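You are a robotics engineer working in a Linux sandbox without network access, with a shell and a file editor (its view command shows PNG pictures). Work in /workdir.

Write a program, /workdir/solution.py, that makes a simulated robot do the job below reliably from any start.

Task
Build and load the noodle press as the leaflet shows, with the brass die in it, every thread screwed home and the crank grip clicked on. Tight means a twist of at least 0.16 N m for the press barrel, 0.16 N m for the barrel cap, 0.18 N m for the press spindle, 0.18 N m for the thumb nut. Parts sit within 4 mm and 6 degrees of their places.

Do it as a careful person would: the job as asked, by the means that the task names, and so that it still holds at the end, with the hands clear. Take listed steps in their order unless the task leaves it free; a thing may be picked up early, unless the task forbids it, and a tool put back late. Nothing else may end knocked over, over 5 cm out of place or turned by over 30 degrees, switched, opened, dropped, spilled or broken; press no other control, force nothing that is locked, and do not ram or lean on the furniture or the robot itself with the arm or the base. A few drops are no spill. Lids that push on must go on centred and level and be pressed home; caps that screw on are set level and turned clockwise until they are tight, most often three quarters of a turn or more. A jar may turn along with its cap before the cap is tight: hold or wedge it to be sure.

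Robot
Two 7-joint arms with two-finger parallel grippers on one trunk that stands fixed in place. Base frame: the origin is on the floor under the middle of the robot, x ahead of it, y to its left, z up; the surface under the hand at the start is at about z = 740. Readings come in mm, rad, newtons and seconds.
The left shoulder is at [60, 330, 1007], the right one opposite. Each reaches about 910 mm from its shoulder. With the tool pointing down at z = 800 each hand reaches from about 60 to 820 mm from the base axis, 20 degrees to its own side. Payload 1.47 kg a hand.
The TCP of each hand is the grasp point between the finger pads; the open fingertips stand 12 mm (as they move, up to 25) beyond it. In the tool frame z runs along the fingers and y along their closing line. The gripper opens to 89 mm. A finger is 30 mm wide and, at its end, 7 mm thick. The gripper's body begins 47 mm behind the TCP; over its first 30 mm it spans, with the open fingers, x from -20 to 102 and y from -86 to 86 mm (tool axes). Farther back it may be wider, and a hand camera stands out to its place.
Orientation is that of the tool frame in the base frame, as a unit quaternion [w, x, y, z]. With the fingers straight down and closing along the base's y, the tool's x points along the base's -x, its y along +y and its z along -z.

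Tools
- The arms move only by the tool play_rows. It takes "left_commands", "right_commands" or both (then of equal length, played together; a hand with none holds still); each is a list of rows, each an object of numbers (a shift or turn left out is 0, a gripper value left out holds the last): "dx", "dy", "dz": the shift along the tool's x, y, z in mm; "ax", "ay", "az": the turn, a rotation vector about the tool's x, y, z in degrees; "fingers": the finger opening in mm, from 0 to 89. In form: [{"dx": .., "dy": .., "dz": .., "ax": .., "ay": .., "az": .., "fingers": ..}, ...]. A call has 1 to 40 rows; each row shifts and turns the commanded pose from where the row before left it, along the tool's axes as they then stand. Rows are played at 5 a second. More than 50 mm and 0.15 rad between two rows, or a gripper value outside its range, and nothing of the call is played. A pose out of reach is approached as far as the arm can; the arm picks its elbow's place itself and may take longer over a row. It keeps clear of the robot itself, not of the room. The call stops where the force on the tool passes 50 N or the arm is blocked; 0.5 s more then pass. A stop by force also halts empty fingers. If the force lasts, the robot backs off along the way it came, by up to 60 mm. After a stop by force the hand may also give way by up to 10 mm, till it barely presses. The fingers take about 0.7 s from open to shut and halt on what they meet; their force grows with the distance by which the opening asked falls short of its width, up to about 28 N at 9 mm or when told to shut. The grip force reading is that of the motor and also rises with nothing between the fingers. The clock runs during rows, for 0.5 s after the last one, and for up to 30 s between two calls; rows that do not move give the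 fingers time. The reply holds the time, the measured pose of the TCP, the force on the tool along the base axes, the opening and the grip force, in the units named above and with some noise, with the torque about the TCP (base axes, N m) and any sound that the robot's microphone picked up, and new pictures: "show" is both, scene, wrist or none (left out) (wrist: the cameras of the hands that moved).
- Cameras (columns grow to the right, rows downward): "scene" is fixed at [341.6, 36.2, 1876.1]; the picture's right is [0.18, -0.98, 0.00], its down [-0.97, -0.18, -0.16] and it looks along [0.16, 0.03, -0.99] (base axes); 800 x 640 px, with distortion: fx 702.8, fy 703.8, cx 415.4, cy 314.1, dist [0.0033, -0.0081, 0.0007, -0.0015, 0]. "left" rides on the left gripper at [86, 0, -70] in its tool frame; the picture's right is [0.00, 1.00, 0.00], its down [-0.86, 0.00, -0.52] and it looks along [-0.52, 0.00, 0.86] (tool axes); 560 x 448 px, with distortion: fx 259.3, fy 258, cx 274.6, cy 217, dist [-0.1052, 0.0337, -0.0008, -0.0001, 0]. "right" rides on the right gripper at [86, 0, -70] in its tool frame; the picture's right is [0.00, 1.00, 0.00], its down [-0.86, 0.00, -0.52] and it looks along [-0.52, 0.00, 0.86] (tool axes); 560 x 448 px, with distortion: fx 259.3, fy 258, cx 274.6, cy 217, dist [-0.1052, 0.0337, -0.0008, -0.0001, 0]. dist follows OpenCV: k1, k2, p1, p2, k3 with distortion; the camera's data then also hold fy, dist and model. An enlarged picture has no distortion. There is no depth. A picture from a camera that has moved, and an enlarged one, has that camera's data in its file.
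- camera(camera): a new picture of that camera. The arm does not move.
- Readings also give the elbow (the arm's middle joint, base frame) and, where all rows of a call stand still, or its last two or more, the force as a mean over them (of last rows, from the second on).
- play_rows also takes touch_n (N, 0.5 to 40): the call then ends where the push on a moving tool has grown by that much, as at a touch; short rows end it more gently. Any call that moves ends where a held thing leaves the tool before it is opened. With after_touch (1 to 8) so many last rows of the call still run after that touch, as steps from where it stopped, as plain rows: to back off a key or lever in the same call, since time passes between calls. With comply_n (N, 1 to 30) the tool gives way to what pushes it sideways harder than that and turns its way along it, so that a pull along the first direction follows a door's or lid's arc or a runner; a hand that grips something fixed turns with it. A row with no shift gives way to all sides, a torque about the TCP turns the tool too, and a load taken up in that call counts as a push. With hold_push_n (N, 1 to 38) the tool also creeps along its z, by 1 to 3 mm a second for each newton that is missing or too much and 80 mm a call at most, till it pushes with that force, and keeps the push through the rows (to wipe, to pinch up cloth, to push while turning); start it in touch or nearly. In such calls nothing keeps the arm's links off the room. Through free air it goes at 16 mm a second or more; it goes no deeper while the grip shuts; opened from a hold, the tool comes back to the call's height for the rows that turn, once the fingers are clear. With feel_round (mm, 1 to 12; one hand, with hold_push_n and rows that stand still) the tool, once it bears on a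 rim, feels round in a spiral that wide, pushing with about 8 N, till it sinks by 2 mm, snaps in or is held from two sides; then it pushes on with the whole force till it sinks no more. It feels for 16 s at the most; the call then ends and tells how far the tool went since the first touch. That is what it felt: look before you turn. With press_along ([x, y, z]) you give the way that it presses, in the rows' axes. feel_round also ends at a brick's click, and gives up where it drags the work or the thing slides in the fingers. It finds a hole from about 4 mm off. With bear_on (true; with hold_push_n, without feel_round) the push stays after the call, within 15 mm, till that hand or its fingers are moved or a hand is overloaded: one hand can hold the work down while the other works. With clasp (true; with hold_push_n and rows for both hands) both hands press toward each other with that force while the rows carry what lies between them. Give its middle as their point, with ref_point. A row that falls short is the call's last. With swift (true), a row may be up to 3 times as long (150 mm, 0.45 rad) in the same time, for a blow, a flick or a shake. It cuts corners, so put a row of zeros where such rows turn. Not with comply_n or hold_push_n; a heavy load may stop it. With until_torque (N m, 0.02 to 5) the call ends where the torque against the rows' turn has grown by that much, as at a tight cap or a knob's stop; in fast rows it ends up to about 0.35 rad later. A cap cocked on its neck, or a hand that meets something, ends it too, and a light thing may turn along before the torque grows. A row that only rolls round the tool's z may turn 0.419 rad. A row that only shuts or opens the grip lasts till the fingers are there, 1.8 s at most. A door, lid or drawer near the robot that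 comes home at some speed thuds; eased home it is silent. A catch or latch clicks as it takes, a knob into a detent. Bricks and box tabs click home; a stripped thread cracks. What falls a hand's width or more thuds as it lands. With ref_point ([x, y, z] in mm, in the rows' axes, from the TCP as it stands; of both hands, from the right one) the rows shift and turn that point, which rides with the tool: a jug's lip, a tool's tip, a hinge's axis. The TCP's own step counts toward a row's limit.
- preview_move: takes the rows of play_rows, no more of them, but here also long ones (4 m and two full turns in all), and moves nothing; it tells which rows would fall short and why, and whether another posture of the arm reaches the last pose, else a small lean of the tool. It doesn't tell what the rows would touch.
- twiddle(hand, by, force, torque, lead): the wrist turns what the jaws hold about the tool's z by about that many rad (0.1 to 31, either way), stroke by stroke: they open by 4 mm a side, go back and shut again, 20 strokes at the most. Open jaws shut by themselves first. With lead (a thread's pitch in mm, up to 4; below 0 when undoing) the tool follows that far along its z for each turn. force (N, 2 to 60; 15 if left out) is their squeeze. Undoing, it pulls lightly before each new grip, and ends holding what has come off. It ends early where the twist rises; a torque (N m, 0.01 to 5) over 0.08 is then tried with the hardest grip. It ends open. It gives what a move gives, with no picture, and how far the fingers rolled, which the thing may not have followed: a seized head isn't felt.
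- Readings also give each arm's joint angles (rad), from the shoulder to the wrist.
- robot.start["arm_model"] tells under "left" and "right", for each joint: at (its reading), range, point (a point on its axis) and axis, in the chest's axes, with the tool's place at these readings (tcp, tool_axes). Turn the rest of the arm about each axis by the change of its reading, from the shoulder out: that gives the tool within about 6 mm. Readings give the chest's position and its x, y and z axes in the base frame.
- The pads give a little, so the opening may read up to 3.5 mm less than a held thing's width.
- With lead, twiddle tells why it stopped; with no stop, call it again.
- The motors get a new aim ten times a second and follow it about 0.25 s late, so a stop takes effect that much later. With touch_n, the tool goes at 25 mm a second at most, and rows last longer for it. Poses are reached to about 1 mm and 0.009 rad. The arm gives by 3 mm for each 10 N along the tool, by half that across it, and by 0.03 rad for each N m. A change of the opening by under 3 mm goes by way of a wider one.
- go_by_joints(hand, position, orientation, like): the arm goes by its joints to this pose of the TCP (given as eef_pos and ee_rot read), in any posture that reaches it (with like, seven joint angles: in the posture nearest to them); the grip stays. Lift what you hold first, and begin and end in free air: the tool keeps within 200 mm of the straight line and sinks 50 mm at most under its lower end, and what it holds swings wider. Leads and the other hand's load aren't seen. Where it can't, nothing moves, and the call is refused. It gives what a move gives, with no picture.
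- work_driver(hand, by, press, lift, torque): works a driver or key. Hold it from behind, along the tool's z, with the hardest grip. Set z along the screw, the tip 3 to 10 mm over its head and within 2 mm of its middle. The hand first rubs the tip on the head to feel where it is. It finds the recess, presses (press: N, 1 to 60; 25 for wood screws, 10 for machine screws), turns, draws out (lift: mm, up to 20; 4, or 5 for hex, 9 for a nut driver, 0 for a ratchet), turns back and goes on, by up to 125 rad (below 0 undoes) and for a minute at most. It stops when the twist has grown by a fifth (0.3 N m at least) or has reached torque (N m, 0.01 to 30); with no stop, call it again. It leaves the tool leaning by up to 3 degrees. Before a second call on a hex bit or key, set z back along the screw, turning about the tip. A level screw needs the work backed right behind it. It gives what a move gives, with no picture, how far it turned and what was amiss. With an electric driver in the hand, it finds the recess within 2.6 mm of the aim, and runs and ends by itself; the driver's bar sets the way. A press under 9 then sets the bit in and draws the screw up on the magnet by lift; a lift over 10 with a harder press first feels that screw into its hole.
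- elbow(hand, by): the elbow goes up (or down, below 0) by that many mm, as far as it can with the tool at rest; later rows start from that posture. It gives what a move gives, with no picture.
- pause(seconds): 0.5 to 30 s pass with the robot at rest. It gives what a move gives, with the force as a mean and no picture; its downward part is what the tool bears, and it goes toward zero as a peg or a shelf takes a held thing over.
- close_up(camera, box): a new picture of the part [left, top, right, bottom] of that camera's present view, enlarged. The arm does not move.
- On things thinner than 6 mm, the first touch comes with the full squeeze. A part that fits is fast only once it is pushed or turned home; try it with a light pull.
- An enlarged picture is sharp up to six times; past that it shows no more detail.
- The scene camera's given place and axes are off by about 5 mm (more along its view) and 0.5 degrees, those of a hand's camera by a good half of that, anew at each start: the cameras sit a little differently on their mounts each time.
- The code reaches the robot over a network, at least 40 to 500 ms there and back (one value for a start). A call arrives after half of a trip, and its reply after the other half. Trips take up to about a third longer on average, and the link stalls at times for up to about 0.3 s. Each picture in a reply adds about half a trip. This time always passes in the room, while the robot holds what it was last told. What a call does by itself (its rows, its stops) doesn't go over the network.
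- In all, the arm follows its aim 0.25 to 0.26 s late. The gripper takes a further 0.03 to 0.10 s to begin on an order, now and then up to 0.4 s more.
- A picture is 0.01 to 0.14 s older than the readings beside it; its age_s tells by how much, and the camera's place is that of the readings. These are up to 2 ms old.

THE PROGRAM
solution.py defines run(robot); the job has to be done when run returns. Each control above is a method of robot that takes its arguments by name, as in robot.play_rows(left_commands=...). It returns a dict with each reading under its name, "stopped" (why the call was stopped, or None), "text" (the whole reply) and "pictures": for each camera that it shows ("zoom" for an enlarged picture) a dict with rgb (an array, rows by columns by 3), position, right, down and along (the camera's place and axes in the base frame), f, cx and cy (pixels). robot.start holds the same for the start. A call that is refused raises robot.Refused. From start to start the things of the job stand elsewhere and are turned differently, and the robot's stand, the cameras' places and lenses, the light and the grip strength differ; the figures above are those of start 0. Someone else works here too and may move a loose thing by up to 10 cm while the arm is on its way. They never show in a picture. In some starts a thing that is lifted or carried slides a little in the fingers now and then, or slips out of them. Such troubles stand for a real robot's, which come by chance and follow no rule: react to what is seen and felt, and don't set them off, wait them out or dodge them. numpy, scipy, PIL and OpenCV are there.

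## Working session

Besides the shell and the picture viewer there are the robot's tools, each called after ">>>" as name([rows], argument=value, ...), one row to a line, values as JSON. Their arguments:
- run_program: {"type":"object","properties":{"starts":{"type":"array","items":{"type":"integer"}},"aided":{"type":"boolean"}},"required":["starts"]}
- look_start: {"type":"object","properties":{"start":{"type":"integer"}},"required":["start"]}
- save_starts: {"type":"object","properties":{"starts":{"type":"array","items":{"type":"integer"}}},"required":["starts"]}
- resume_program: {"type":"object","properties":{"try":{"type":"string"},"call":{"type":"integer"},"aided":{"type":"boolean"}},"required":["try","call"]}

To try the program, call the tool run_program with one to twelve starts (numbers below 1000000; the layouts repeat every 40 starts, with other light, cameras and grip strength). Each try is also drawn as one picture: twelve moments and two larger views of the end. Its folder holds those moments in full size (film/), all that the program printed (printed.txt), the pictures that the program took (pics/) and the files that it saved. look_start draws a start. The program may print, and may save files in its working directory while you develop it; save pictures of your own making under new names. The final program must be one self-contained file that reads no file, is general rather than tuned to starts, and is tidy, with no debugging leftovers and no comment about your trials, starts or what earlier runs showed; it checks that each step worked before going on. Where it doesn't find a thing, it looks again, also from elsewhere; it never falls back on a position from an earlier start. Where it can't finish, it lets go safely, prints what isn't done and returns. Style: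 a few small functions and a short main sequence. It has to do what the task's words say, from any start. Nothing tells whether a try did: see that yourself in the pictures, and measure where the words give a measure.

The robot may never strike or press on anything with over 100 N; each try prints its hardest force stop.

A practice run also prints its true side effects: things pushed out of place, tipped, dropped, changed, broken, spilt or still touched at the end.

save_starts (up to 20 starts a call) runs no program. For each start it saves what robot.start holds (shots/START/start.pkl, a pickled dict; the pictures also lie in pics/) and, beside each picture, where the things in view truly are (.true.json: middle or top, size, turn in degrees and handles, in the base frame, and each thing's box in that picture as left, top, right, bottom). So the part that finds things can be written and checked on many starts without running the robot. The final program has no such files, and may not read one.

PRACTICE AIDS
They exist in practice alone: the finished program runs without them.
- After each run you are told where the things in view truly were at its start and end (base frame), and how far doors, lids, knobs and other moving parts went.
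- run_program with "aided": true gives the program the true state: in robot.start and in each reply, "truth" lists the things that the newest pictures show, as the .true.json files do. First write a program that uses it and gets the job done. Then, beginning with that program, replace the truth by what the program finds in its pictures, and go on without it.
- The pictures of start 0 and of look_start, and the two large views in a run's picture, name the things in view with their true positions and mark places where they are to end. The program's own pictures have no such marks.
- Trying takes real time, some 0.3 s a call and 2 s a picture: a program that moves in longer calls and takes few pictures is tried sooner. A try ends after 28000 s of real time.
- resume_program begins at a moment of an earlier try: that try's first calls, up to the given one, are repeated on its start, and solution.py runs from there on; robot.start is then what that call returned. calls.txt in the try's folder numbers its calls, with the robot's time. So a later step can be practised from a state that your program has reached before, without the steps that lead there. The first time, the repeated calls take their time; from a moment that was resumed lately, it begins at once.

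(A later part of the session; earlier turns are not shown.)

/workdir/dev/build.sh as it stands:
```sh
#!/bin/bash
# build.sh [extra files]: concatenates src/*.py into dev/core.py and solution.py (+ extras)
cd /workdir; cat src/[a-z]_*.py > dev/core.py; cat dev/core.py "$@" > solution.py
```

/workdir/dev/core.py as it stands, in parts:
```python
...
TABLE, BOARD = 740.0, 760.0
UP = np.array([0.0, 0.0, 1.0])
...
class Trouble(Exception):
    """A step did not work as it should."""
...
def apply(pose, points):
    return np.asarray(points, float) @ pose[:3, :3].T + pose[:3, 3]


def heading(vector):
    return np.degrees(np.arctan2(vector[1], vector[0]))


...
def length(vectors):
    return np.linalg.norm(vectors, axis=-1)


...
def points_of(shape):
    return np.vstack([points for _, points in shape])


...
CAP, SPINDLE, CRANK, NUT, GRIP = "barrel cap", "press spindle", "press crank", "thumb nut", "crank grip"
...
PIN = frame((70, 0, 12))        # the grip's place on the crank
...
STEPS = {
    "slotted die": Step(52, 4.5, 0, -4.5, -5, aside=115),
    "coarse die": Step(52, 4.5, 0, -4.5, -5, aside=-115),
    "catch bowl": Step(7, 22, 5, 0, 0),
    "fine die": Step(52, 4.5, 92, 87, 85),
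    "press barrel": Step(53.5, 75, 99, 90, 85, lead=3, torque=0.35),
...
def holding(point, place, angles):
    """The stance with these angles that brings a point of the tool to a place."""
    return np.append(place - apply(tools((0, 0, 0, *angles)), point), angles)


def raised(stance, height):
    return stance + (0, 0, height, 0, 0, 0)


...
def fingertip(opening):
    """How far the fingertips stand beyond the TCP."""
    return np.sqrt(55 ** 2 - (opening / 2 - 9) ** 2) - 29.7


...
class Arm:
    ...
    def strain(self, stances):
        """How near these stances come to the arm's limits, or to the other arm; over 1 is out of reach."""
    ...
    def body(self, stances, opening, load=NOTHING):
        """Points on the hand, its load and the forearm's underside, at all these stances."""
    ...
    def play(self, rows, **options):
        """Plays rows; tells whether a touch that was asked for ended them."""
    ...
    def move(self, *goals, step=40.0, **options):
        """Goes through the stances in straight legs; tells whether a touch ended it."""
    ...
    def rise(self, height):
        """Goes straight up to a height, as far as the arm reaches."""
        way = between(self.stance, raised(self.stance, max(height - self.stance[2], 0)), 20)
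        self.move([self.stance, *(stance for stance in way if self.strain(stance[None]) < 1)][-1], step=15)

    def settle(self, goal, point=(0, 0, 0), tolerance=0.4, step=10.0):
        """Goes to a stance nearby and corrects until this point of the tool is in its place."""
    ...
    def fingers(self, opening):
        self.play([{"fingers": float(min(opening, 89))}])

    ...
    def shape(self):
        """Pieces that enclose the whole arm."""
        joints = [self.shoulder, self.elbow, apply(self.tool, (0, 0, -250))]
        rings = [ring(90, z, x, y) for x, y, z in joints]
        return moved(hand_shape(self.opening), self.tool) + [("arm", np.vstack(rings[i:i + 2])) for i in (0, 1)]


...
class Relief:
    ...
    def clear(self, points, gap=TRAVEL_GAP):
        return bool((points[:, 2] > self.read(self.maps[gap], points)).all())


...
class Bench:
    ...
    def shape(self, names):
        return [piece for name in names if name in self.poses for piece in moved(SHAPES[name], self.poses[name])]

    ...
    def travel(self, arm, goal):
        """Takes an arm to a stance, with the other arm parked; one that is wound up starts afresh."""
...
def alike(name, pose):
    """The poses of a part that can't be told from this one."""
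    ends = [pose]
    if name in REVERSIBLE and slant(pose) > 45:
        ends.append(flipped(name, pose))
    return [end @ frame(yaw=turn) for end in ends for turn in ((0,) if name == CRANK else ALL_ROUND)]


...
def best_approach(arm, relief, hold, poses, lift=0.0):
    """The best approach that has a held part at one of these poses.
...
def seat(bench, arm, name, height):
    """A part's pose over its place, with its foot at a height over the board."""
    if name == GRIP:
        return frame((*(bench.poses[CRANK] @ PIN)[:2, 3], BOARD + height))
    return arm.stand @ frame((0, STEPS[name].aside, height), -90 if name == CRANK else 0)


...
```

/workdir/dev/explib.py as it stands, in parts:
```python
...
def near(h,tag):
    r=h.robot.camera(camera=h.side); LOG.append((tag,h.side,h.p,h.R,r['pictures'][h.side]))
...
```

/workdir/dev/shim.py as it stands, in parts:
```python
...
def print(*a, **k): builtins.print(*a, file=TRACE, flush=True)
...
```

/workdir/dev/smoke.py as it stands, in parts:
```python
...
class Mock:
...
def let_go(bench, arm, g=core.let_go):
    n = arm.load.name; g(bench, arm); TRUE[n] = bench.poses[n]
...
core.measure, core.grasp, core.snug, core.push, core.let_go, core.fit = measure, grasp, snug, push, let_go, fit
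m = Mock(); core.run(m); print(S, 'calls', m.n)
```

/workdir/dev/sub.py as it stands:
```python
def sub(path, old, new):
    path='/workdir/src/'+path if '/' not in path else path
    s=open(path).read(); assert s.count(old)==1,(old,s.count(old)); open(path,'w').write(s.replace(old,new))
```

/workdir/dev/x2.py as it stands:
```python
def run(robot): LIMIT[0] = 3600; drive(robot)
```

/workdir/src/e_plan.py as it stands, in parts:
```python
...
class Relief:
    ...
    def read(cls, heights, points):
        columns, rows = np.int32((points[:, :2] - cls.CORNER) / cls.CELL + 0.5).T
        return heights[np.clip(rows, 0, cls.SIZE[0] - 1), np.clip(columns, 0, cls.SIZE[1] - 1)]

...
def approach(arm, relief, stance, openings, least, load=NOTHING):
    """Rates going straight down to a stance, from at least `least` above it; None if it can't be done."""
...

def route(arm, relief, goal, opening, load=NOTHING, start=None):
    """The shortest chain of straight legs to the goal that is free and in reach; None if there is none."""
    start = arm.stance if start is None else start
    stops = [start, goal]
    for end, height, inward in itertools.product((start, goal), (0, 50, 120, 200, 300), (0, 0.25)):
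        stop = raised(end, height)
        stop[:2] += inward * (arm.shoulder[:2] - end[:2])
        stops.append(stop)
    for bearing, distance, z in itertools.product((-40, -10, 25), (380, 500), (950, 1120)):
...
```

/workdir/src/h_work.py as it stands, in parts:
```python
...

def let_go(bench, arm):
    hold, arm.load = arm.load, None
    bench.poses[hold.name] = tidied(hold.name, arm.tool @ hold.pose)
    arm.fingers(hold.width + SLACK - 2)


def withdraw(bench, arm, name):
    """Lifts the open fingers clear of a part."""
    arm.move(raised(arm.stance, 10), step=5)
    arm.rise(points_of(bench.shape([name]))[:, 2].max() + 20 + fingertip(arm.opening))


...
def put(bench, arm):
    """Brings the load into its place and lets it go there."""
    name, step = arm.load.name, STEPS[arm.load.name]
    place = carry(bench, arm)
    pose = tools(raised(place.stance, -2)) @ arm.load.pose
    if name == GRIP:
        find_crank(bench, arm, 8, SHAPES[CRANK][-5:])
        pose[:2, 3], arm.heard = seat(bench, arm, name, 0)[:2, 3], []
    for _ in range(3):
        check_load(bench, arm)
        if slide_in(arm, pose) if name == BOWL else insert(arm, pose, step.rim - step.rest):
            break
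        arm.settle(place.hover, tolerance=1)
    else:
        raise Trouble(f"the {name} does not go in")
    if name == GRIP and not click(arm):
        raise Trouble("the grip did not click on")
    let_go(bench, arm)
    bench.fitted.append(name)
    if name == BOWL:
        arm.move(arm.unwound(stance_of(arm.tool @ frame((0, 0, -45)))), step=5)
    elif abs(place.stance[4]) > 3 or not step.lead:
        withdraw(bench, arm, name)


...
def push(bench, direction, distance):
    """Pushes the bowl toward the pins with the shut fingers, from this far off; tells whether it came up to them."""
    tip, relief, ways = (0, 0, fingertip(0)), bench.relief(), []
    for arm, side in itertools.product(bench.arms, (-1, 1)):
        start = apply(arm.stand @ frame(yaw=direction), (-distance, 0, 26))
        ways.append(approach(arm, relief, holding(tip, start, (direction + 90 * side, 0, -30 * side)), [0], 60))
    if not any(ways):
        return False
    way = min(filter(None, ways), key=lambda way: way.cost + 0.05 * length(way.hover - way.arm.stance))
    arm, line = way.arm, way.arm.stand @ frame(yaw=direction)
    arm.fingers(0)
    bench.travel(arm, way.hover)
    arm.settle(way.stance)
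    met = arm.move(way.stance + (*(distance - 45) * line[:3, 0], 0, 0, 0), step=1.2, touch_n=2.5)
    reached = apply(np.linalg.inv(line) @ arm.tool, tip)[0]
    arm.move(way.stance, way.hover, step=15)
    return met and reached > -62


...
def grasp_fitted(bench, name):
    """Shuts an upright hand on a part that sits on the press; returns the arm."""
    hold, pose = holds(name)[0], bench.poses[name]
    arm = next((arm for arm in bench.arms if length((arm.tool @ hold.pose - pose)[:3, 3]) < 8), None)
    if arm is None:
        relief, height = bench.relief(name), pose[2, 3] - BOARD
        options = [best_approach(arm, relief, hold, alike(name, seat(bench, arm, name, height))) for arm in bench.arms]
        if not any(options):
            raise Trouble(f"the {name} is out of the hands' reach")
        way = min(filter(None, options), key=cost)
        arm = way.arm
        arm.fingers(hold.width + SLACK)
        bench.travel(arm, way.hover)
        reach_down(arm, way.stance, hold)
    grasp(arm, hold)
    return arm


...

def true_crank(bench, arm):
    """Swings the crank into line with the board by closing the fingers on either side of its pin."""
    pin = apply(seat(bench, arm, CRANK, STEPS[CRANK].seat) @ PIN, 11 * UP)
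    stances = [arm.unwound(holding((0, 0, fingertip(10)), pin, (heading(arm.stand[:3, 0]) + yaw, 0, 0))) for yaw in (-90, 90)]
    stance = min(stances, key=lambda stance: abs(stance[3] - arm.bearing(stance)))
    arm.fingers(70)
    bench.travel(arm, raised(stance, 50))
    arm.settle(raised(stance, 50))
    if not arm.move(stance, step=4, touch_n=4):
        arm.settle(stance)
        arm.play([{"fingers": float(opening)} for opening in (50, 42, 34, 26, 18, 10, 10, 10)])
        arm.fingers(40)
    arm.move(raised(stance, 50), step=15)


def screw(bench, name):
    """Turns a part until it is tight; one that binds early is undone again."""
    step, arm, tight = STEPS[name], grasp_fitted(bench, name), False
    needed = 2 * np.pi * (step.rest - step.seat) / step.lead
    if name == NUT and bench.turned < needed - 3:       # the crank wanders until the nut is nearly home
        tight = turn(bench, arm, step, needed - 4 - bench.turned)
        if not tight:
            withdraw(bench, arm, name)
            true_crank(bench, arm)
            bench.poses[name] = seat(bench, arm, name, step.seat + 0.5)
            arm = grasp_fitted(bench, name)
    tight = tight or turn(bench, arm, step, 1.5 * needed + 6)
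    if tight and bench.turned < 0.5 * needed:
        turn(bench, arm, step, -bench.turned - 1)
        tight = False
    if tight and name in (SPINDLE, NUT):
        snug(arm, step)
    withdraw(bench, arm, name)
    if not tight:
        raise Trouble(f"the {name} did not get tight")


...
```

```bash
cd /workdir/dev; cat > /tmp/e2.py <<'E'
from sub import sub
s = open('../src/h_work.py').read()
a, b = s.index('def true_crank'), s.index('def screw(')
s = s[:a] + '''def true_crank(bench):
    """Swings the crank into line with the board by closing the fingers on either side of its pin."""
    relief, ways = bench.relief(CRANK), []
    for arm, side, tilt in itertools.product(bench.arms, (-90, 90), (0, -15, 15)):
        pin = apply(seat(bench, arm, CRANK, STEPS[CRANK].seat) @ PIN, 12 * UP)
        stance = holding((0, 0, fingertip(10)), pin, (heading(arm.stand[:3, 0]) + side, tilt, 0))
        ways.append(approach(arm, relief, stance, [70], 45))
    way = handiest(ways, "the crank's pin")
    arm = way.arm
    arm.fingers(70)
    bench.travel(arm, way.hover)
    arm.settle(way.hover)
    if not arm.move(way.stance, step=4, touch_n=4):
        arm.settle(way.stance)
        arm.play([{"fingers": float(opening)} for opening in (50, 42, 34, 26, 18, 10, 10, 10)])
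        arm.fingers(40)
    arm.move(way.hover, step=15)


''' + s[b:]
open('../src/h_work.py', 'w').write(s)
sub('h_work.py', "            true_crank(bench, arm)\n", "            true_crank(bench)\n")
sub('h_work.py', "        true_crank(bench, arm)\n", "        true_crank(bench)\n")
sub('h_work.py', """    if not any(ways):
        return False
    way = min(filter(None, ways), key=lambda way: way.cost + 0.05 * length(way.hover - way.arm.stance))
""", """    if direction and not any(ways):
        return False
    way = handiest(ways, "the bowl")
""")
sub('h_work.py', """        options = [best_approach(arm, relief, hold, alike(name, seat(bench, arm, name, height))) for arm in bench.arms]
        if not any(options):
            raise Trouble(f"the {name} is out of the hands' reach")
        way = min(filter(None, options), key=cost)
""", """        ways = [best_approach(arm, relief, hold, alike(name, seat(bench, arm, name, height))) for arm in bench.arms]
        way = handiest(ways, f"the {name}")
""")
sub('e_plan.py', """def route(arm""", """def handiest(ways, what):
    \"\"\"The best of those approaches that can be made, with a preference for an arm that is near.\"\"\"
    if not any(ways):
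        raise Trouble(f"{what} is out of the hands' reach")
    return min(filter(None, ways), key=lambda way: way.cost + 0.03 * length(way.hover - way.arm.stance))


def route(arm""")
E
PYTHONPATH=. python /tmp/e2.py; cd ..; bash dev/build.sh; cd dev; export OMP_NUM_THREADS=1; (for s in 11 0 1 2 3 4 5 6 7 8; do python smoke.py $s 0.05; done > /tmp/s1 2>&1 &) ; (for s in 9 10 12 13 14 15 16 17 18 19; do python smoke.py $s 0.05; done > /tmp/s2 2>&1 &); sleep 570; cat /tmp/s1 /tmp/s2 | grep -v "not where"
```

```text
nut grip The press is built and loaded.
11 calls 398
spindle crank nut Trying again, because the crank grip does not sit right.
grip The press is built and loaded.
0 calls 421
die Trying again, because the left arm has no free way.
Trying again, because the fine die does not sit right.
die barrel dough piston cap spindle crank nut grip The press is built and loaded.
1 calls 392
die die bowl die barrel dough piston cap spindle crank nut grip The press is built and loaded.
9 calls 400
Trying again, because the slotted die does not sit right.
die Trying again, because the left arm has no free way.
die barrel dough piston cap spindle crank nut grip The press is built and loaded.
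10 calls 406
cap spindle crank nut grip The press is built and loaded.
12 calls 383
die die Trying again, because the catch bowl does not sit right.
bowl die 
```

```bash
cd /workdir/dev; export OMP_NUM_THREADS=1; cat >> /tmp/patch.txt <<'E'
E
python - <<'E'
s=open('smoke.py').read()
s=s.replace("m = Mock();", """import traceback
def tinit(self, text, g=Trouble.__init__):
    g(self, text)
    if 'free way' in text or 'reach' in text: print('\\n@@', [f.name for f in traceback.extract_stack()[-7:-1]], [a.stance.round().tolist() for a in B[0].arms], [round(a.strain(a.stance[None]), 3) for a in B[0].arms], [B[0].relief().clear(a.body(a.stance[None], a.opening)) for a in B[0].arms])
Trouble.__init__ = tinit
m = Mock();""")
open('smoke.py','w').write(s)
E
timeout 100 python smoke.py 1 0.05; timeout 100 python smoke.py 10 0.05
```

```text
die 
@@ ['fit', 'fit', 'is_home', 'face', 'travel', 'steer'] [[514.0, -166.0, 809.0, -120.0, -15.0, -0.0], [180.0, -470.0, 1150.0, -120.0, 0.0, 0.0]] [np.float64(0.969), np.float64(0.936)] [False, True]
Trying again, because the left arm has no free way.
die Trying again, because the slotted die does not sit right.
die 
@@ ['fit', 'fit', 'is_home', 'face', 'travel', 'steer'] [[514.0, -166.0, 809.0, 60.0, 15.0, 0.0], [180.0, -470.0, 1150.0, -120.0, 0.0, 0.0]] [np.float64(0.969), np.float64(0.935)] [False, True]
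Trying again, because the left arm has no free way.
die 
```

```bash
cd /workdir/dev; cat /tmp/s1 /tmp/s2 | grep -E "free way|reach|Stopped|calls|Error"; pkill -f smoke.py; sleep 1; pkill -f "for s in"; cat > /tmp/e2.py <<'E'
from sub import sub
sub('h_work.py', '''def withdraw(bench, arm, name):
    """Lifts the open fingers clear of a part."""
    arm.move(raised(arm.stance, 10), step=5)
    arm.rise(points_of(bench.shape([name]))[:, 2].max() + 20 + fingertip(arm.opening))
''', '''def withdraw(bench, arm, name, height=TABLE):
    """Lifts the open fingers clear of a part, and to a height at least."""
    arm.move(raised(arm.stance, 10), step=5)
    arm.rise(max(height, points_of(bench.shape([name]))[:, 2].max() + 20 + fingertip(arm.opening)))
''')
sub('h_work.py', """    let_go(bench, arm)
    withdraw(bench, arm, name)
""", """    let_go(bench, arm)
    withdraw(bench, arm, name, place.hover[2])
""")
sub('h_work.py', """or not step.lead:
        withdraw(bench, arm, name)
""", """or not step.lead:
        withdraw(bench, arm, name, place.hover[2])
""")
E
PYTHONPATH=. python /tmp/e2.py; cd ..; bash dev/build.sh; ps aux | grep smoke | head
```

```text
11 calls 398
0 calls 421
die Trying again, because the left arm has no free way.
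1 calls 392
2 calls 392
9 calls 400
die Trying again, because the left arm has no free way.
10 calls 406
12 calls 383
13 calls 406
agent    11213  0.0  0.0   4320  2672 ?        S    07:22   0:00 grep smoke
```

```bash
cd /workdir/dev; export OMP_NUM_THREADS=1; timeout 400 python smoke.py 10 0.0; cat /tmp/s1 /tmp/s2 | grep -E "free way|reach|Stopped|calls|Error|@@"; cd ..; bash dev/build.sh dev/shim.py dev/x2.py
```

```text
die die bowl die barrel dough piston cap spindle crank nut grip The press is built and loaded.
10 calls 379
11 calls 398
0 calls 421
die Trying again, because the left arm has no free way.
1 calls 392
2 calls 392
4 calls 356
9 calls 400
die Trying again, because the left arm has no free way.
10 calls 406
12 calls 383
13 calls 406
15 calls 377
```

```bash
cd /workdir; cat /tmp/s1 /tmp/s2 | grep -E "free way|reach|Stopped|calls|Error|@@"; ps aux | grep -c smoke.py; tail -2 solution.py; ls runs | tail -3
```

```text
11 calls 398
0 calls 421
die Trying again, because the left arm has no free way.
1 calls 392
2 calls 392
4 calls 356
5 calls 453
6 calls 384
7 calls 380
8 calls 366
9 calls 400
die Trying again, because the left arm has no free way.
10 calls 406
12 calls 383
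13 calls 406
15 calls 377
16 calls 415
17 calls 378
18 calls 397
19 calls 393
1
    dump(bench.poses)
def run(robot): LIMIT[0] = 3600; drive(robot)
039_start216
039_start42
039_start53
```

>>> run_program(starts=[216,211,42,166,208,53,127,130,172,175,200,204], aided=true)

```text
start 216: the program ran to its end; ended at 1434 s after 628 calls; force stops 0; side effects: none; picture: runs/040_start216/film.png
truly, at the start (base frame, mm): catch bowl middle [388.0, 137.0, 763.0], turned -19.0 degrees; fine die middle [611.0, 86.0, 747.0], turned -175.0 degrees; slotted die middle [615.0, 407.0, 747.0], turned 76.0 degrees; coarse die middle [450.0, 255.0, 747.0], turned -15.0 degrees; rice dough middle [689.0, 10.0, 769.0], turned -2.0 degrees; press piston middle [648.0, -258.0, 755.0], turned -49.0 degrees; press crank middle [762.0, -294.0, 759.0], turned 13.0 degrees; press barrel middle [793.0, -46.0, 792.0], turned 105.0 degrees; barrel cap middle [361.0, -56.0, 754.0], turned 176.0 degrees; press spindle middle [666.0, -62.0, 799.0], turned -88.0 degrees; thumb nut middle [762.0, -177.0, 747.0], turned 49.0 degrees; crank grip middle [669.0, -146.0, 791.0], turned -88.0 degrees
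truly, at the end (base frame, mm): catch bowl middle [516.0, 0.0, 783.0], turned -65.0 degrees; slotted die middle [515.0, 115.0, 762.0], turned 150.0 degrees; coarse die middle [514.0, -115.0, 762.0], turned -3.0 degrees; rice dough middle [515.0, 0.0, 888.0], turned 31.0 degrees; press crank middle [515.0, -34.0, 1047.0], turned -90.0 degrees; press barrel middle [515.0, 0.0, 898.0], turned -60.0 degrees; barrel cap middle [515.0, 0.0, 953.0], turned 162.0 degrees; press spindle middle [515.0, 0.0, 1001.0], turned -126.0 degrees; thumb nut middle [515.0, 0.0, 1048.0], turned 24.0 degrees; crank grip middle [515.0, -70.0, 1061.0], turned -75.0 degrees
ran t1434 r1996 events 0 GOOD crank yaw -90.0

start 211: the program ran to its end; ended at 1637 s after 725 calls; force stops 0; side effects: none; picture: runs/040_start211/film.png
truly, at the start (base frame, mm): catch bowl middle [548.0, 215.0, 763.0], turned -89.0 degrees; fine die middle [736.0, 93.0, 747.0], turned 179.0 degrees; slotted die middle [767.0, 172.0, 747.0], turned -178.0 degrees; coarse die middle [665.0, 408.0, 747.0], turned -149.0 degrees; rice dough middle [447.0, 34.0, 769.0], turned -146.0 degrees; press piston middle [477.0, -359.0, 755.0], turned 29.0 degrees; press crank middle [324.0, -142.0, 759.0], turned -126.0 degrees; press barrel middle [477.0, 376.0, 792.0], turned -98.0 degrees; barrel cap middle [673.0, -194.0, 754.0], turned 180.0 degrees; press spindle middle [702.0, -1.0, 799.0], turned -61.0 degrees; thumb nut middle [857.0, -152.0, 747.0], turned 125.0 degrees; crank grip middle [743.0, -75.0, 791.0], turned -61.0 degrees; dough saucer middle [540.0, -230.0, 747.0], turned -90.0 degrees; spindle rack middle [724.0, -40.0, 761.0], turned -61.0 degrees
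truly, at the end (base frame, mm): catch bowl middle [566.0, 0.0, 783.0], turned -117.0 degrees; slotted die middle [565.0, 114.0, 762.0], turned 121.0 degrees; coarse die middle [565.0, -115.0, 762.0], turned 122.0 degrees; rice dough middle [565.0, 0.0, 888.0], turned -137.0 degrees; press crank middle [564.0, -34.0, 1047.0], turned -92.0 degrees; press barrel middle [565.0, 0.0, 898.0], turned 52.0 degrees; barrel cap middle [565.0, 0.0, 953.0], turned -167.0 degrees; press spindle middle [565.0, 0.0, 1001.0], turned -111.0 degrees; thumb nut middle [565.0, 0.0, 1048.0], turned 60.0 degrees; crank grip middle [562.0, -70.0, 1061.0], turned -149.0 degrees
ran t1637 r2453 events 3 GOOD crank yaw -92.0

start 42: the program ran to its end; ended at 1428 s after 607 calls; force stops 0; side effects: none; picture: runs/040_start42/film.png
truly, at the start (base frame, mm): catch bowl middle [413.0, 20.0, 763.0], turned 165.0 degrees; fine die middle [803.0, 312.0, 747.0], turned -118.0 degrees; slotted die middle [681.0, 452.0, 747.0], turned 48.0 degrees; coarse die middle [448.0, 208.0, 747.0], turned -26.0 degrees; rice dough middle [705.0, -296.0, 769.0], turned 23.0 degrees; press piston middle [478.0, -233.0, 755.0], turned 68.0 degrees; press crank middle [579.0, -249.0, 759.0], turned 67.0 degrees; press barrel middle [669.0, 273.0, 792.0], turned -137.0 degrees; barrel cap middle [673.0, 137.0, 754.0], turned 75.0 degrees; press spindle middle [702.0, -40.0, 799.0], turned -89.0 degrees; thumb nut middle [841.0, 75.0, 747.0], turned 118.0 degrees; crank grip middle [703.0, -125.0, 791.0], turned -89.0 degrees; dough saucer middle [540.0, -130.0, 747.0], turned -90.0 degrees; spindle rack middle [703.0, -85.0, 761.0], turned -89.0 degrees
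truly, at the end (base frame, mm): catch bowl middle [567.0, 100.0, 783.0], turned -147.0 degrees; slotted die middle [566.0, 213.0, 762.0], turned 123.0 degrees; coarse die middle [564.0, -15.0, 762.0], turned 35.0 degrees; press crank middle [564.0, 66.0, 1047.0], turned -91.0 degrees; press barrel middle [565.0, 100.0, 898.0], turned 13.0 degrees; barrel cap middle [565.0, 100.0, 953.0], turned 56.0 degrees; press spindle middle [565.0, 100.0, 1001.0], turned -136.0 degrees; thumb nut middle [565.0, 100.0, 1048.0], turned 76.0 degrees; crank grip middle [563.0, 30.0, 1061.0], turned -73.0 degrees
ran t1428 r2019 events 0 GOOD crank yaw -91.0

start 166: the program ran to its end; ended at 1748 s after 687 calls; force stops 0; side effects: none; picture: runs/040_start166/film.png
truly, at the start (base frame, mm): catch bowl middle [353.0, -5.0, 763.0], turned -77.0 degrees; fine die middle [443.0, 244.0, 747.0], turned 149.0 degrees; slotted die middle [617.0, 225.0, 747.0], turned 73.0 degrees; coarse die middle [645.0, 114.0, 747.0], turned -126.0 degrees; rice dough middle [306.0, -166.0, 769.0], turned 113.0 degrees; press piston middle [639.0, -400.0, 755.0], turned -3.0 degrees; press crank middle [532.0, -476.0, 759.0], turned 92.0 degrees; press barrel middle [665.0, -143.0, 792.0], turned -14.0 degrees; barrel cap middle [785.0, -121.0, 754.0], turned -104.0 degrees; press spindle middle [620.0, -240.0, 799.0], turned -66.0 degrees; thumb nut middle [819.0, -284.0, 747.0], turned 18.0 degrees; crank grip middle [655.0, -318.0, 791.0], turned -66.0 degrees; dough saucer middle [490.0, -330.0, 747.0], turned -90.0 degrees; spindle rack middle [638.0, -281.0, 761.0], turned -66.0 degrees
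truly, at the end (base frame, mm): catch bowl middle [517.0, -100.0, 783.0], turned -108.0 degrees; slotted die middle [515.0, 16.0, 762.0], turned -148.0 degrees; coarse die middle [516.0, -215.0, 762.0], turned -47.0 degrees; rice dough middle [516.0, -101.0, 888.0], turned 124.0 degrees; press crank middle [516.0, -134.0, 1047.0], turned -90.0 degrees; press barrel middle [515.0, -100.0, 898.0], turned -178.0 degrees; barrel cap middle [515.0, -100.0, 953.0], turned -87.0 degrees; press spindle middle [515.0, -100.0, 1001.0], turned -98.0 degrees; thumb nut middle [515.0, -100.0, 1048.0], turned 27.0 degrees; crank grip middle [516.0, -170.0, 1061.0], turned -45.0 degrees
ran t1747 r2361 events 2 GOOD crank yaw -90.0

start 208: the program ran to its end; ended at 1570 s after 658 calls; force stops 0; side effects: none; picture: runs/040_start208/film.png
truly, at the start (base frame, mm): catch bowl middle [400.0, 144.0, 763.0], turned 37.0 degrees; fine die middle [637.0, -37.0, 747.0], turned -84.0 degrees; slotted die middle [616.0, 75.0, 747.0], turned -135.0 degrees; coarse die middle [619.0, 244.0, 747.0], turned 27.0 degrees; rice dough middle [640.0, -354.0, 769.0], turned 173.0 degrees; press piston middle [490.0, -427.0, 755.0], turned 84.0 degrees; press crank middle [380.0, -147.0, 759.0], turned 150.0 degrees; press barrel middle [734.0, 149.0, 792.0], turned -10.0 degrees; barrel cap middle [723.0, -11.0, 754.0], turned 175.0 degrees; press spindle middle [654.0, -117.0, 799.0], turned -85.0 degrees; thumb nut middle [598.0, -469.0, 747.0], turned -28.0 degrees; crank grip middle [661.0, -202.0, 791.0], turned -85.0 degrees; dough saucer middle [490.0, -280.0, 747.0], turned -90.0 degrees; spindle rack middle [658.0, -162.0, 761.0], turned -85.0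 degrees
truly, at the end (base frame, mm): catch bowl middle [517.0, -50.0, 783.0], turned -21.0 degrees; slotted die middle [514.0, 65.0, 762.0], turned -44.0 degrees; coarse die middle [514.0, -166.0, 762.0], turned -33.0 degrees; press crank middle [516.0, -84.0, 1047.0], turned -88.0 degrees; press barrel middle [515.0, -50.0, 898.0], turned 170.0 degrees; barrel cap middle [515.0, -50.0, 953.0], turned 159.0 degrees; press spindle middle [515.0, -50.0, 1001.0], turned -120.0 degrees; thumb nut middle [515.0, -50.0, 1048.0], turned -13.0 degrees; crank grip middle [517.0, -120.0, 1061.0], turned -69.0 degrees
ran t1570 r2204 events 1 GOOD crank yaw -88.0

start 53: the program ran to its end; ended at 1452 s after 593 calls; force stops 0; side effects: none; picture: runs/040_start53/film.png
truly, at the start (base frame, mm): catch bowl middle [526.0, 176.0, 763.0], turned -95.0 degrees; fine die middle [635.0, -11.0, 747.0], turned 67.0 degrees; slotted die middle [382.0, 13.0, 747.0], turned -98.0 degrees; coarse die middle [334.0, 154.0, 747.0], turned -94.0 degrees; rice dough middle [438.0, -500.0, 769.0], turned -141.0 degrees; press piston middle [671.0, -346.0, 755.0], turned -60.0 degrees; press crank middle [753.0, -145.0, 759.0], turned 176.0 degrees; press barrel middle [666.0, 169.0, 792.0], turned 142.0 degrees; barrel cap middle [409.0, -113.0, 754.0], turned 139.0 degrees; press spindle middle [658.0, -128.0, 799.0], turned -109.0 degrees; thumb nut middle [543.0, -392.0, 747.0], turned -52.0 degrees; crank grip middle [631.0, -208.0, 791.0], turned -109.0 degrees; dough saucer middle [490.0, -280.0, 747.0], turned -90.0 degrees; spindle rack middle [644.0, -170.0, 761.0], turned -109.0 degrees
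truly, at the end (base frame, mm): catch bowl middle [517.0, -50.0, 783.0], turned -155.0 degrees; slotted die middle [516.0, 64.0, 762.0], turned -129.0 degrees; coarse die middle [515.0, -165.0, 762.0], turned 117.0 degrees; press crank middle [514.0, -84.0, 1047.0], turned -93.0 degrees; press barrel middle [515.0, -50.0, 898.0], turned -68.0 degrees; barrel cap middle [515.0, -50.0, 953.0], turned -101.0 degrees; press spindle middle [515.0, -50.0, 1001.0], turned -155.0 degrees; thumb nut middle [515.0, -50.0, 1048.0], turned -50.0 degrees; crank grip middle [512.0, -120.0, 1061.0], turned -90.0 degrees
ran t1452 r2003 events 0 GOOD crank yaw -93.0

start 127: the program ran to its end; ended at 1400 s after 612 calls; force stops 0; side effects: none; picture: runs/040_start127/film.png
truly, at the start (base frame, mm): catch bowl middle [602.0, 195.0, 763.0], turned 3.0 degrees; fine die middle [783.0, -75.0, 747.0], turned -128.0 degrees; slotted die middle [744.0, 265.0, 747.0], turned 37.0 degrees; coarse die middle [698.0, 56.0, 747.0], turned 171.0 degrees; rice dough middle [493.0, -326.0, 769.0], turned -157.0 degrees; press piston middle [624.0, -348.0, 755.0], turned 65.0 degrees; press crank middle [743.0, -190.0, 759.0], turned -174.0 degrees; press barrel middle [497.0, 322.0, 792.0], turned -131.0 degrees; barrel cap middle [745.0, -282.0, 754.0], turned -83.0 degrees; press spindle middle [616.0, -139.0, 799.0], turned -81.0 degrees; thumb nut middle [643.0, -19.0, 747.0], turned -117.0 degrees; crank grip middle [629.0, -223.0, 791.0], turned -81.0 degrees; dough saucer middle [490.0, -230.0, 747.0], turned -90.0 degrees
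truly, at the end (base frame, mm): catch bowl middle [517.0, 0.0, 783.0], turned -99.0 degrees; slotted die middle [515.0, 114.0, 762.0], turned 125.0 degrees; coarse die middle [515.0, -115.0, 762.0], turned -113.0 degrees; press crank middle [515.0, -34.0, 1047.0], turned -90.0 degrees; press barrel middle [515.0, 0.0, 898.0], turned 15.0 degrees; barrel cap middle [515.0, 0.0, 953.0], turned -66.0 degrees; press spindle middle [515.0, 0.0, 1001.0], turned -122.0 degrees; thumb nut middle [515.0, 0.0, 1048.0], turned -47.0 degrees; crank grip middle [515.0, -70.0, 1061.0], turned -59.0 degrees
ran t1400 r2049 events 1 GOOD crank yaw -90.0

start 130: the program ran to its end; ended at 1690 s after 680 calls; force stops 0; side effects: none; picture: runs/040_start130/film.png
truly, at the start (base frame, mm): catch bowl middle [384.0, 182.0, 763.0], turned -116.0 degrees; fine die middle [783.0, -39.0, 747.0], turned 104.0 degrees; slotted die middle [364.0, 326.0, 747.0], turned 47.0 degrees; coarse die middle [718.0, 278.0, 747.0], turned 37.0 degrees; rice dough middle [395.0, -60.0, 769.0], turned 166.0 degrees; press piston middle [623.0, -443.0, 755.0], turned 131.0 degrees; press crank middle [757.0, -311.0, 759.0], turned 97.0 degrees; press barrel middle [570.0, 393.0, 792.0], turned -164.0 degrees; barrel cap middle [512.0, -515.0, 754.0], turned 57.0 degrees; press spindle middle [651.0, -150.0, 799.0], turned -97.0 degrees; thumb nut middle [702.0, 73.0, 747.0], turned 22.0 degrees; crank grip middle [640.0, -234.0, 791.0], turned -97.0 degrees; dough saucer middle [490.0, -280.0, 747.0], turned -90.0 degrees; spindle rack middle [645.0, -195.0, 761.0], turned -97.0 degrees
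truly, at the end (base frame, mm): catch bowl middle [517.0, -50.0, 783.0], turned -173.0 degrees; slotted die middle [514.0, 64.0, 762.0], turned 122.0 degrees; coarse die middle [514.0, -166.0, 762.0], turned 96.0 degrees; press crank middle [514.0, -84.0, 1047.0], turned -91.0 degrees; press barrel middle [515.0, -50.0, 898.0], turned -28.0 degrees; barrel cap middle [515.0, -50.0, 953.0], turned 98.0 degrees; press spindle middle [515.0, -50.0, 1001.0], turned -137.0 degrees; thumb nut middle [515.0, -50.0, 1048.0], turned -2.0 degrees; crank grip middle [514.0, -120.0, 1061.0], turned -72.0 degrees
ran t1689 r2475 events 0 GOOD crank yaw -91.0

start 172: the program ran to its end; ended at 1282 s after 570 calls; force stops 0; side effects: none; picture: runs/040_start172/film.png
truly, at the start (base frame, mm): catch bowl middle [559.0, 209.0, 763.0], turned 177.0 degrees; fine die middle [720.0, 385.0, 747.0], turned -46.0 degrees; slotted die middle [694.0, 52.0, 747.0], turned -60.0 degrees; coarse die middle [586.0, 345.0, 747.0], turned 58.0 degrees; rice dough middle [352.0, -43.0, 769.0], turned -8.0 degrees; press piston middle [781.0, -204.0, 755.0], turned 123.0 degrees; press crank middle [796.0, -303.0, 759.0], turned 154.0 degrees; press barrel middle [812.0, 10.0, 792.0], turned 90.0 degrees; barrel cap middle [457.0, 41.0, 754.0], turned 48.0 degrees; press spindle middle [690.0, -48.0, 799.0], turned -84.0 degrees; thumb nut middle [694.0, -216.0, 747.0], turned -169.0 degrees; crank grip middle [699.0, -132.0, 791.0], turned -84.0 degrees; charcoal basket middle [493.0, -980.0, 768.0], turned -90.0 degrees
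truly, at the end (base frame, mm): catch bowl middle [566.0, 0.0, 783.0], turned 164.0 degrees; slotted die middle [566.0, 115.0, 762.0], turned -107.0 degrees; coarse die middle [565.0, -114.0, 762.0], turned -32.0 degrees; press piston middle [565.0, 0.0, 932.0], turned 138.0 degrees; press crank middle [565.0, -34.0, 1047.0], turned -91.0 degrees; press barrel middle [565.0, 0.0, 898.0], turned -91.0 degrees; barrel cap middle [565.0, 0.0, 953.0], turned -85.0 degrees; press spindle middle [565.0, 0.0, 1001.0], turned -124.0 degrees; thumb nut middle [565.0, 0.0, 1048.0], turned 159.0 degrees; crank grip middle [564.0, -70.0, 1061.0], turned -73.0 degrees
ran t1282 r1822 events 0 GOOD crank yaw -91.0

start 175: the program ran to its end; ended at 1972 s after 776 calls; force stops 0; side effects: np nut on the floor; picture: runs/040_start175/film.png
truly, at the start (base frame, mm): catch bowl middle [429.0, 64.0, 763.0], turned 121.0 degrees; fine die middle [665.0, 27.0, 747.0], turned -30.0 degrees; slotted die middle [602.0, 382.0, 747.0], turned 76.0 degrees; coarse die middle [728.0, 311.0, 747.0], turned 56.0 degrees; rice dough middle [843.0, -121.0, 769.0], turned 27.0 degrees; press piston middle [368.0, -60.0, 755.0], turned -23.0 degrees; press crank middle [799.0, -213.0, 759.0], turned -86.0 degrees; press barrel middle [600.0, 273.0, 792.0], turned 27.0 degrees; barrel cap middle [604.0, -412.0, 754.0], turned 143.0 degrees; press spindle middle [692.0, -151.0, 799.0], turned -114.0 degrees; thumb nut middle [412.0, -397.0, 747.0], turned 152.0 degrees; crank grip middle [658.0, -229.0, 791.0], turned -114.0 degrees; dough saucer middle [540.0, -230.0, 747.0], turned -90.0 degrees; spindle rack middle [674.0, -192.0, 761.0], turned -114.0 degrees
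truly, at the end (base frame, mm): catch bowl middle [567.0, 0.0, 783.0], turned 72.0 degrees; slotted die middle [565.0, 114.0, 762.0], turned -135.0 degrees; coarse die middle [565.0, -115.0, 762.0], turned 116.0 degrees; press crank middle [565.0, -36.0, 1044.0], turned -90.0 degrees; press barrel middle [565.0, 0.0, 898.0], turned 176.0 degrees; barrel cap middle [565.0, 0.0, 953.0], turned -174.0 degrees; press spindle middle [565.0, 0.0, 1001.0], turned -152.0 degrees; thumb nut middle [271.0, 67.0, 7.0], turned 179.0 degrees; crank grip middle [658.0, -229.0, 791.0], turned -114.0 degrees
ran t1971 r2712 events 7 BAD crank[ 0 -2 -3]t8 nut[ -294    67 -1041]t0 grip[  93 -159 -270]t0 (3) crank yaw -90.0

start 200: the program ran to its end; ended at 1498 s after 670 calls; force stops 0; side effects: none; picture: runs/040_start200/film.png
truly, at the start (base frame, mm): catch bowl middle [391.0, 216.0, 763.0], turned -60.0 degrees; fine die middle [484.0, 483.0, 747.0], turned 169.0 degrees; slotted die middle [661.0, 257.0, 747.0], turned -3.0 degrees; coarse die middle [580.0, 239.0, 747.0], turned -93.0 degrees; rice dough middle [341.0, -232.0, 769.0], turned -139.0 degrees; press piston middle [699.0, -209.0, 755.0], turned 46.0 degrees; press crank middle [603.0, -245.0, 759.0], turned -179.0 degrees; press barrel middle [648.0, 358.0, 792.0], turned -26.0 degrees; barrel cap middle [834.0, -15.0, 754.0], turned 0.0 degrees; press spindle middle [658.0, 54.0, 799.0], turned -111.0 degrees; thumb nut middle [736.0, 38.0, 747.0], turned 93.0 degrees; crank grip middle [628.0, -26.0, 791.0], turned -111.0 degrees; dough saucer middle [490.0, -180.0, 747.0], turned -90.0 degrees; spindle rack middle [642.0, 12.0, 761.0], turned -111.0 degrees
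truly, at the end (base frame, mm): catch bowl middle [516.0, 50.0, 783.0], turned -118.0 degrees; slotted die middle [515.0, 165.0, 762.0], turned 132.0 degrees; coarse die middle [515.0, -64.0, 762.0], turned -123.0 degrees; press crank middle [516.0, 16.0, 1047.0], turned -88.0 degrees; press barrel middle [515.0, 50.0, 898.0], turned 125.0 degrees; barrel cap middle [515.0, 50.0, 953.0], turned 31.0 degrees; press spindle middle [515.0, 50.0, 1001.0], turned -167.0 degrees; thumb nut middle [515.0, 50.0, 1048.0], turned 109.0 degrees; crank grip middle [518.0, -20.0, 1061.0], turned -178.0 degrees
ran t1498 r2099 events 2 GOOD crank yaw -88.0

start 204: the program ran to its end; ended at 1409 s after 558 calls; force stops 0; side effects: none; picture: runs/040_start204/film.png
truly, at the start (base frame, mm): catch bowl middle [388.0, 207.0, 763.0], turned -14.0 degrees; fine die middle [682.0, 288.0, 747.0], turned -52.0 degrees; slotted die middle [544.0, 390.0, 747.0], turned 78.0 degrees; coarse die middle [595.0, 233.0, 747.0], turned -98.0 degrees; rice dough middle [676.0, 102.0, 769.0], turned 151.0 degrees; press piston middle [643.0, -258.0, 755.0], turned -128.0 degrees; press crank middle [365.0, -352.0, 759.0], turned -76.0 degrees; press barrel middle [559.0, 484.0, 792.0], turned 15.0 degrees; barrel cap middle [563.0, -417.0, 754.0], turned -16.0 degrees; press spindle middle [720.0, -6.0, 799.0], turned -110.0 degrees; thumb nut middle [581.0, -178.0, 747.0], turned 156.0 degrees; crank grip middle [691.0, -86.0, 791.0], turned -110.0 degrees; dough saucer middle [490.0, -180.0, 747.0], turned -90.0 degrees
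truly, at the end (base frame, mm): catch bowl middle [517.0, 50.0, 783.0], turned -69.0 degrees; slotted die middle [515.0, 164.0, 762.0], turned -27.0 degrees; coarse die middle [514.0, -64.0, 762.0], turned 130.0 degrees; press crank middle [513.0, 16.0, 1047.0], turned -93.0 degrees; press barrel middle [515.0, 50.0, 898.0], turned 150.0 degrees; barrel cap middle [515.0, 50.0, 953.0], turned 42.0 degrees; press spindle middle [515.0, 50.0, 1001.0], turned -139.0 degrees; thumb nut middle [515.0, 50.0, 1048.0], turned 157.0 degrees; crank grip middle [512.0, -20.0, 1061.0], turned -104.0 degrees
ran t1408 r1919 events 0 GOOD crank yaw -93.0
```

```bash
cd /workdir; sed -n '/^take.*thumb nut/,$p' runs/040_start175/trace.txt | head -24 | cut -c1-230; grep "^!!" runs/040*/trace.txt | grep -v start175 | cut -c1-150; grep -c true_crank runs/040*/trace.txt | tr '\n' ' '; grep -hE "find_crank" runs/040*/trace.txt | sed -E 's/.*(q[0-9.]+).* (yaw-?[0-9]+) change.*T\[.*\] (yaw-?[0-9]+).*/\1 \2 \3/' | paste - - - -
```

```text
take t1293 r1949 #555 thumb nut
 see#67 t1320 take thumb nut q0.41 mid[ 411.8 -397.3  747.6] yaw0 change[3.8 7.5] T[412, -397, 747] yaw152 tilt0 z[740, 755]
  took right [ 412. -397.  799.  -15.    0.    0.] 28.6 J [-0.2 -0.   0.   2.6  0.   0.5  0.1]
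   [579 t1341] play_ro [566.3, 0.5, 1107.8] F [1.0, 1.0, 0.4] 0.0 heard: thud, thud | stopped in row 18 (right hand): the held thing left the tool
   [580 t1342] play_ro [566.2, 0.3, 1108.2] F [-0.4, -0.2, 0.2] 0.0 heard: thud
!! the thumb nut slipped out of the fingers
Trying again, because the thumb nut slipped out of the fingers.
recover t1346 r2004 #583
look_for t1352 r2022 #586 thumb nut
 locate#72 t1386 thumb nut q0.17 from[ 565.    1. 1048.] mid[ 567.3   -1.8 1024.5] slant177 (11s) T[271, 67, 7] yaw179 tilt0 z[0, 15]
!! the thumb nut is nowhere to be seen
Trying again, because the thumb nut is nowhere to be seen.
recover t1470 r2144 #621
look_for t1477 r2161 #624 thumb nut
 locate#83 t1512 thumb nut q0.18 from[ 565.    1. 1048.] mid[ 564.3    3.6 1025.4] slant138 (8s) T[271, 67, 7] yaw179 tilt0 z[0, 15]
!! the thumb nut is nowhere to be seen
Trying again, because the thumb nut is nowhere to be seen.
recover t1594 r2287 #659
look_for t1602 r2305 #662 thumb nut
 locate#94 t1636 thumb nut q0.18 from[ 565.    1. 1048.] mid[ 566.6   -0.2 1021.2] slant161 (10s) T[271, 67, 7] yaw179 tilt0 z[0, 15]
!! the thumb nut is nowhere to be seen
Trying again, because the thumb nut is nowhere to be seen.
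recover t1720 r2437 #697
look_for t1728 r2455 #700 thumb nut
runs/040_start127/trace.txt:!! the barrel cap slipped out of the fingers
runs/040_start166/trace.txt:!! the slotted die is not where it was
runs/040_start166/trace.txt:!! the slotted die slipped out of the fingers
runs/040_start200/trace.txt:!! the fine die slipped out of the fingers
runs/040_start200/trace.txt:!! the press piston slipped out of the fingers
runs/040_start208/trace.txt:!! the barrel cap slipped out of the fingers
runs/040_start211/trace.txt:!! the barrel cap slipped out of the fingers
runs/040_start211/trace.txt:!! the press crank slipped out of the fingers
runs/040_start211/trace.txt:!! the thumb nut slipped out of the fingers
runs/040_start127/trace.txt:1 runs/040_start130/trace.txt:2 runs/040_start166/trace.txt:1 runs/040_start172/trace.txt:1 runs/040_start175/trace.txt:0 runs/040_start200/trace.txt:1 runs/040_start204/trace.txt:1 runs/040_start208/trace.txt:1 runs/040_start211/trace.txt:1 runs/040_start216/trace.txt:1 runs/040_start42/trace.txt:1 runs/040_start53/trace.txt:1 q0.45 yaw-90 yaw-90	q0.47 yaw-90 yaw-90	q0.47 yaw-94 yaw-95	q0.50 yaw-91 yaw-91
q0.44 yaw-90 yaw-90	q0.50 yaw-90 yaw-90	q0.45 yaw-92 yaw-92	q0.49 yaw-92 yaw-92
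q0.49 yaw-88 yaw-88	q0.44 yaw-87 yaw-88	q0.42 yaw-93 yaw-93	q0.50 yaw-93 yaw-93
q0.45 yaw-89 yaw-89	q0.50 yaw-89 yaw-89	q0.44 yaw-92 yaw-92	q0.46 yaw-92 yaw-92
q0.40 yaw-90 yaw-90	q0.47 yaw-90 yaw-90	q0.43 yaw-91 yaw-91	q0.43 yaw-91 yaw-91
q0.42 yaw-93 yaw-93	q0.48 yaw-93 yaw-93		
```

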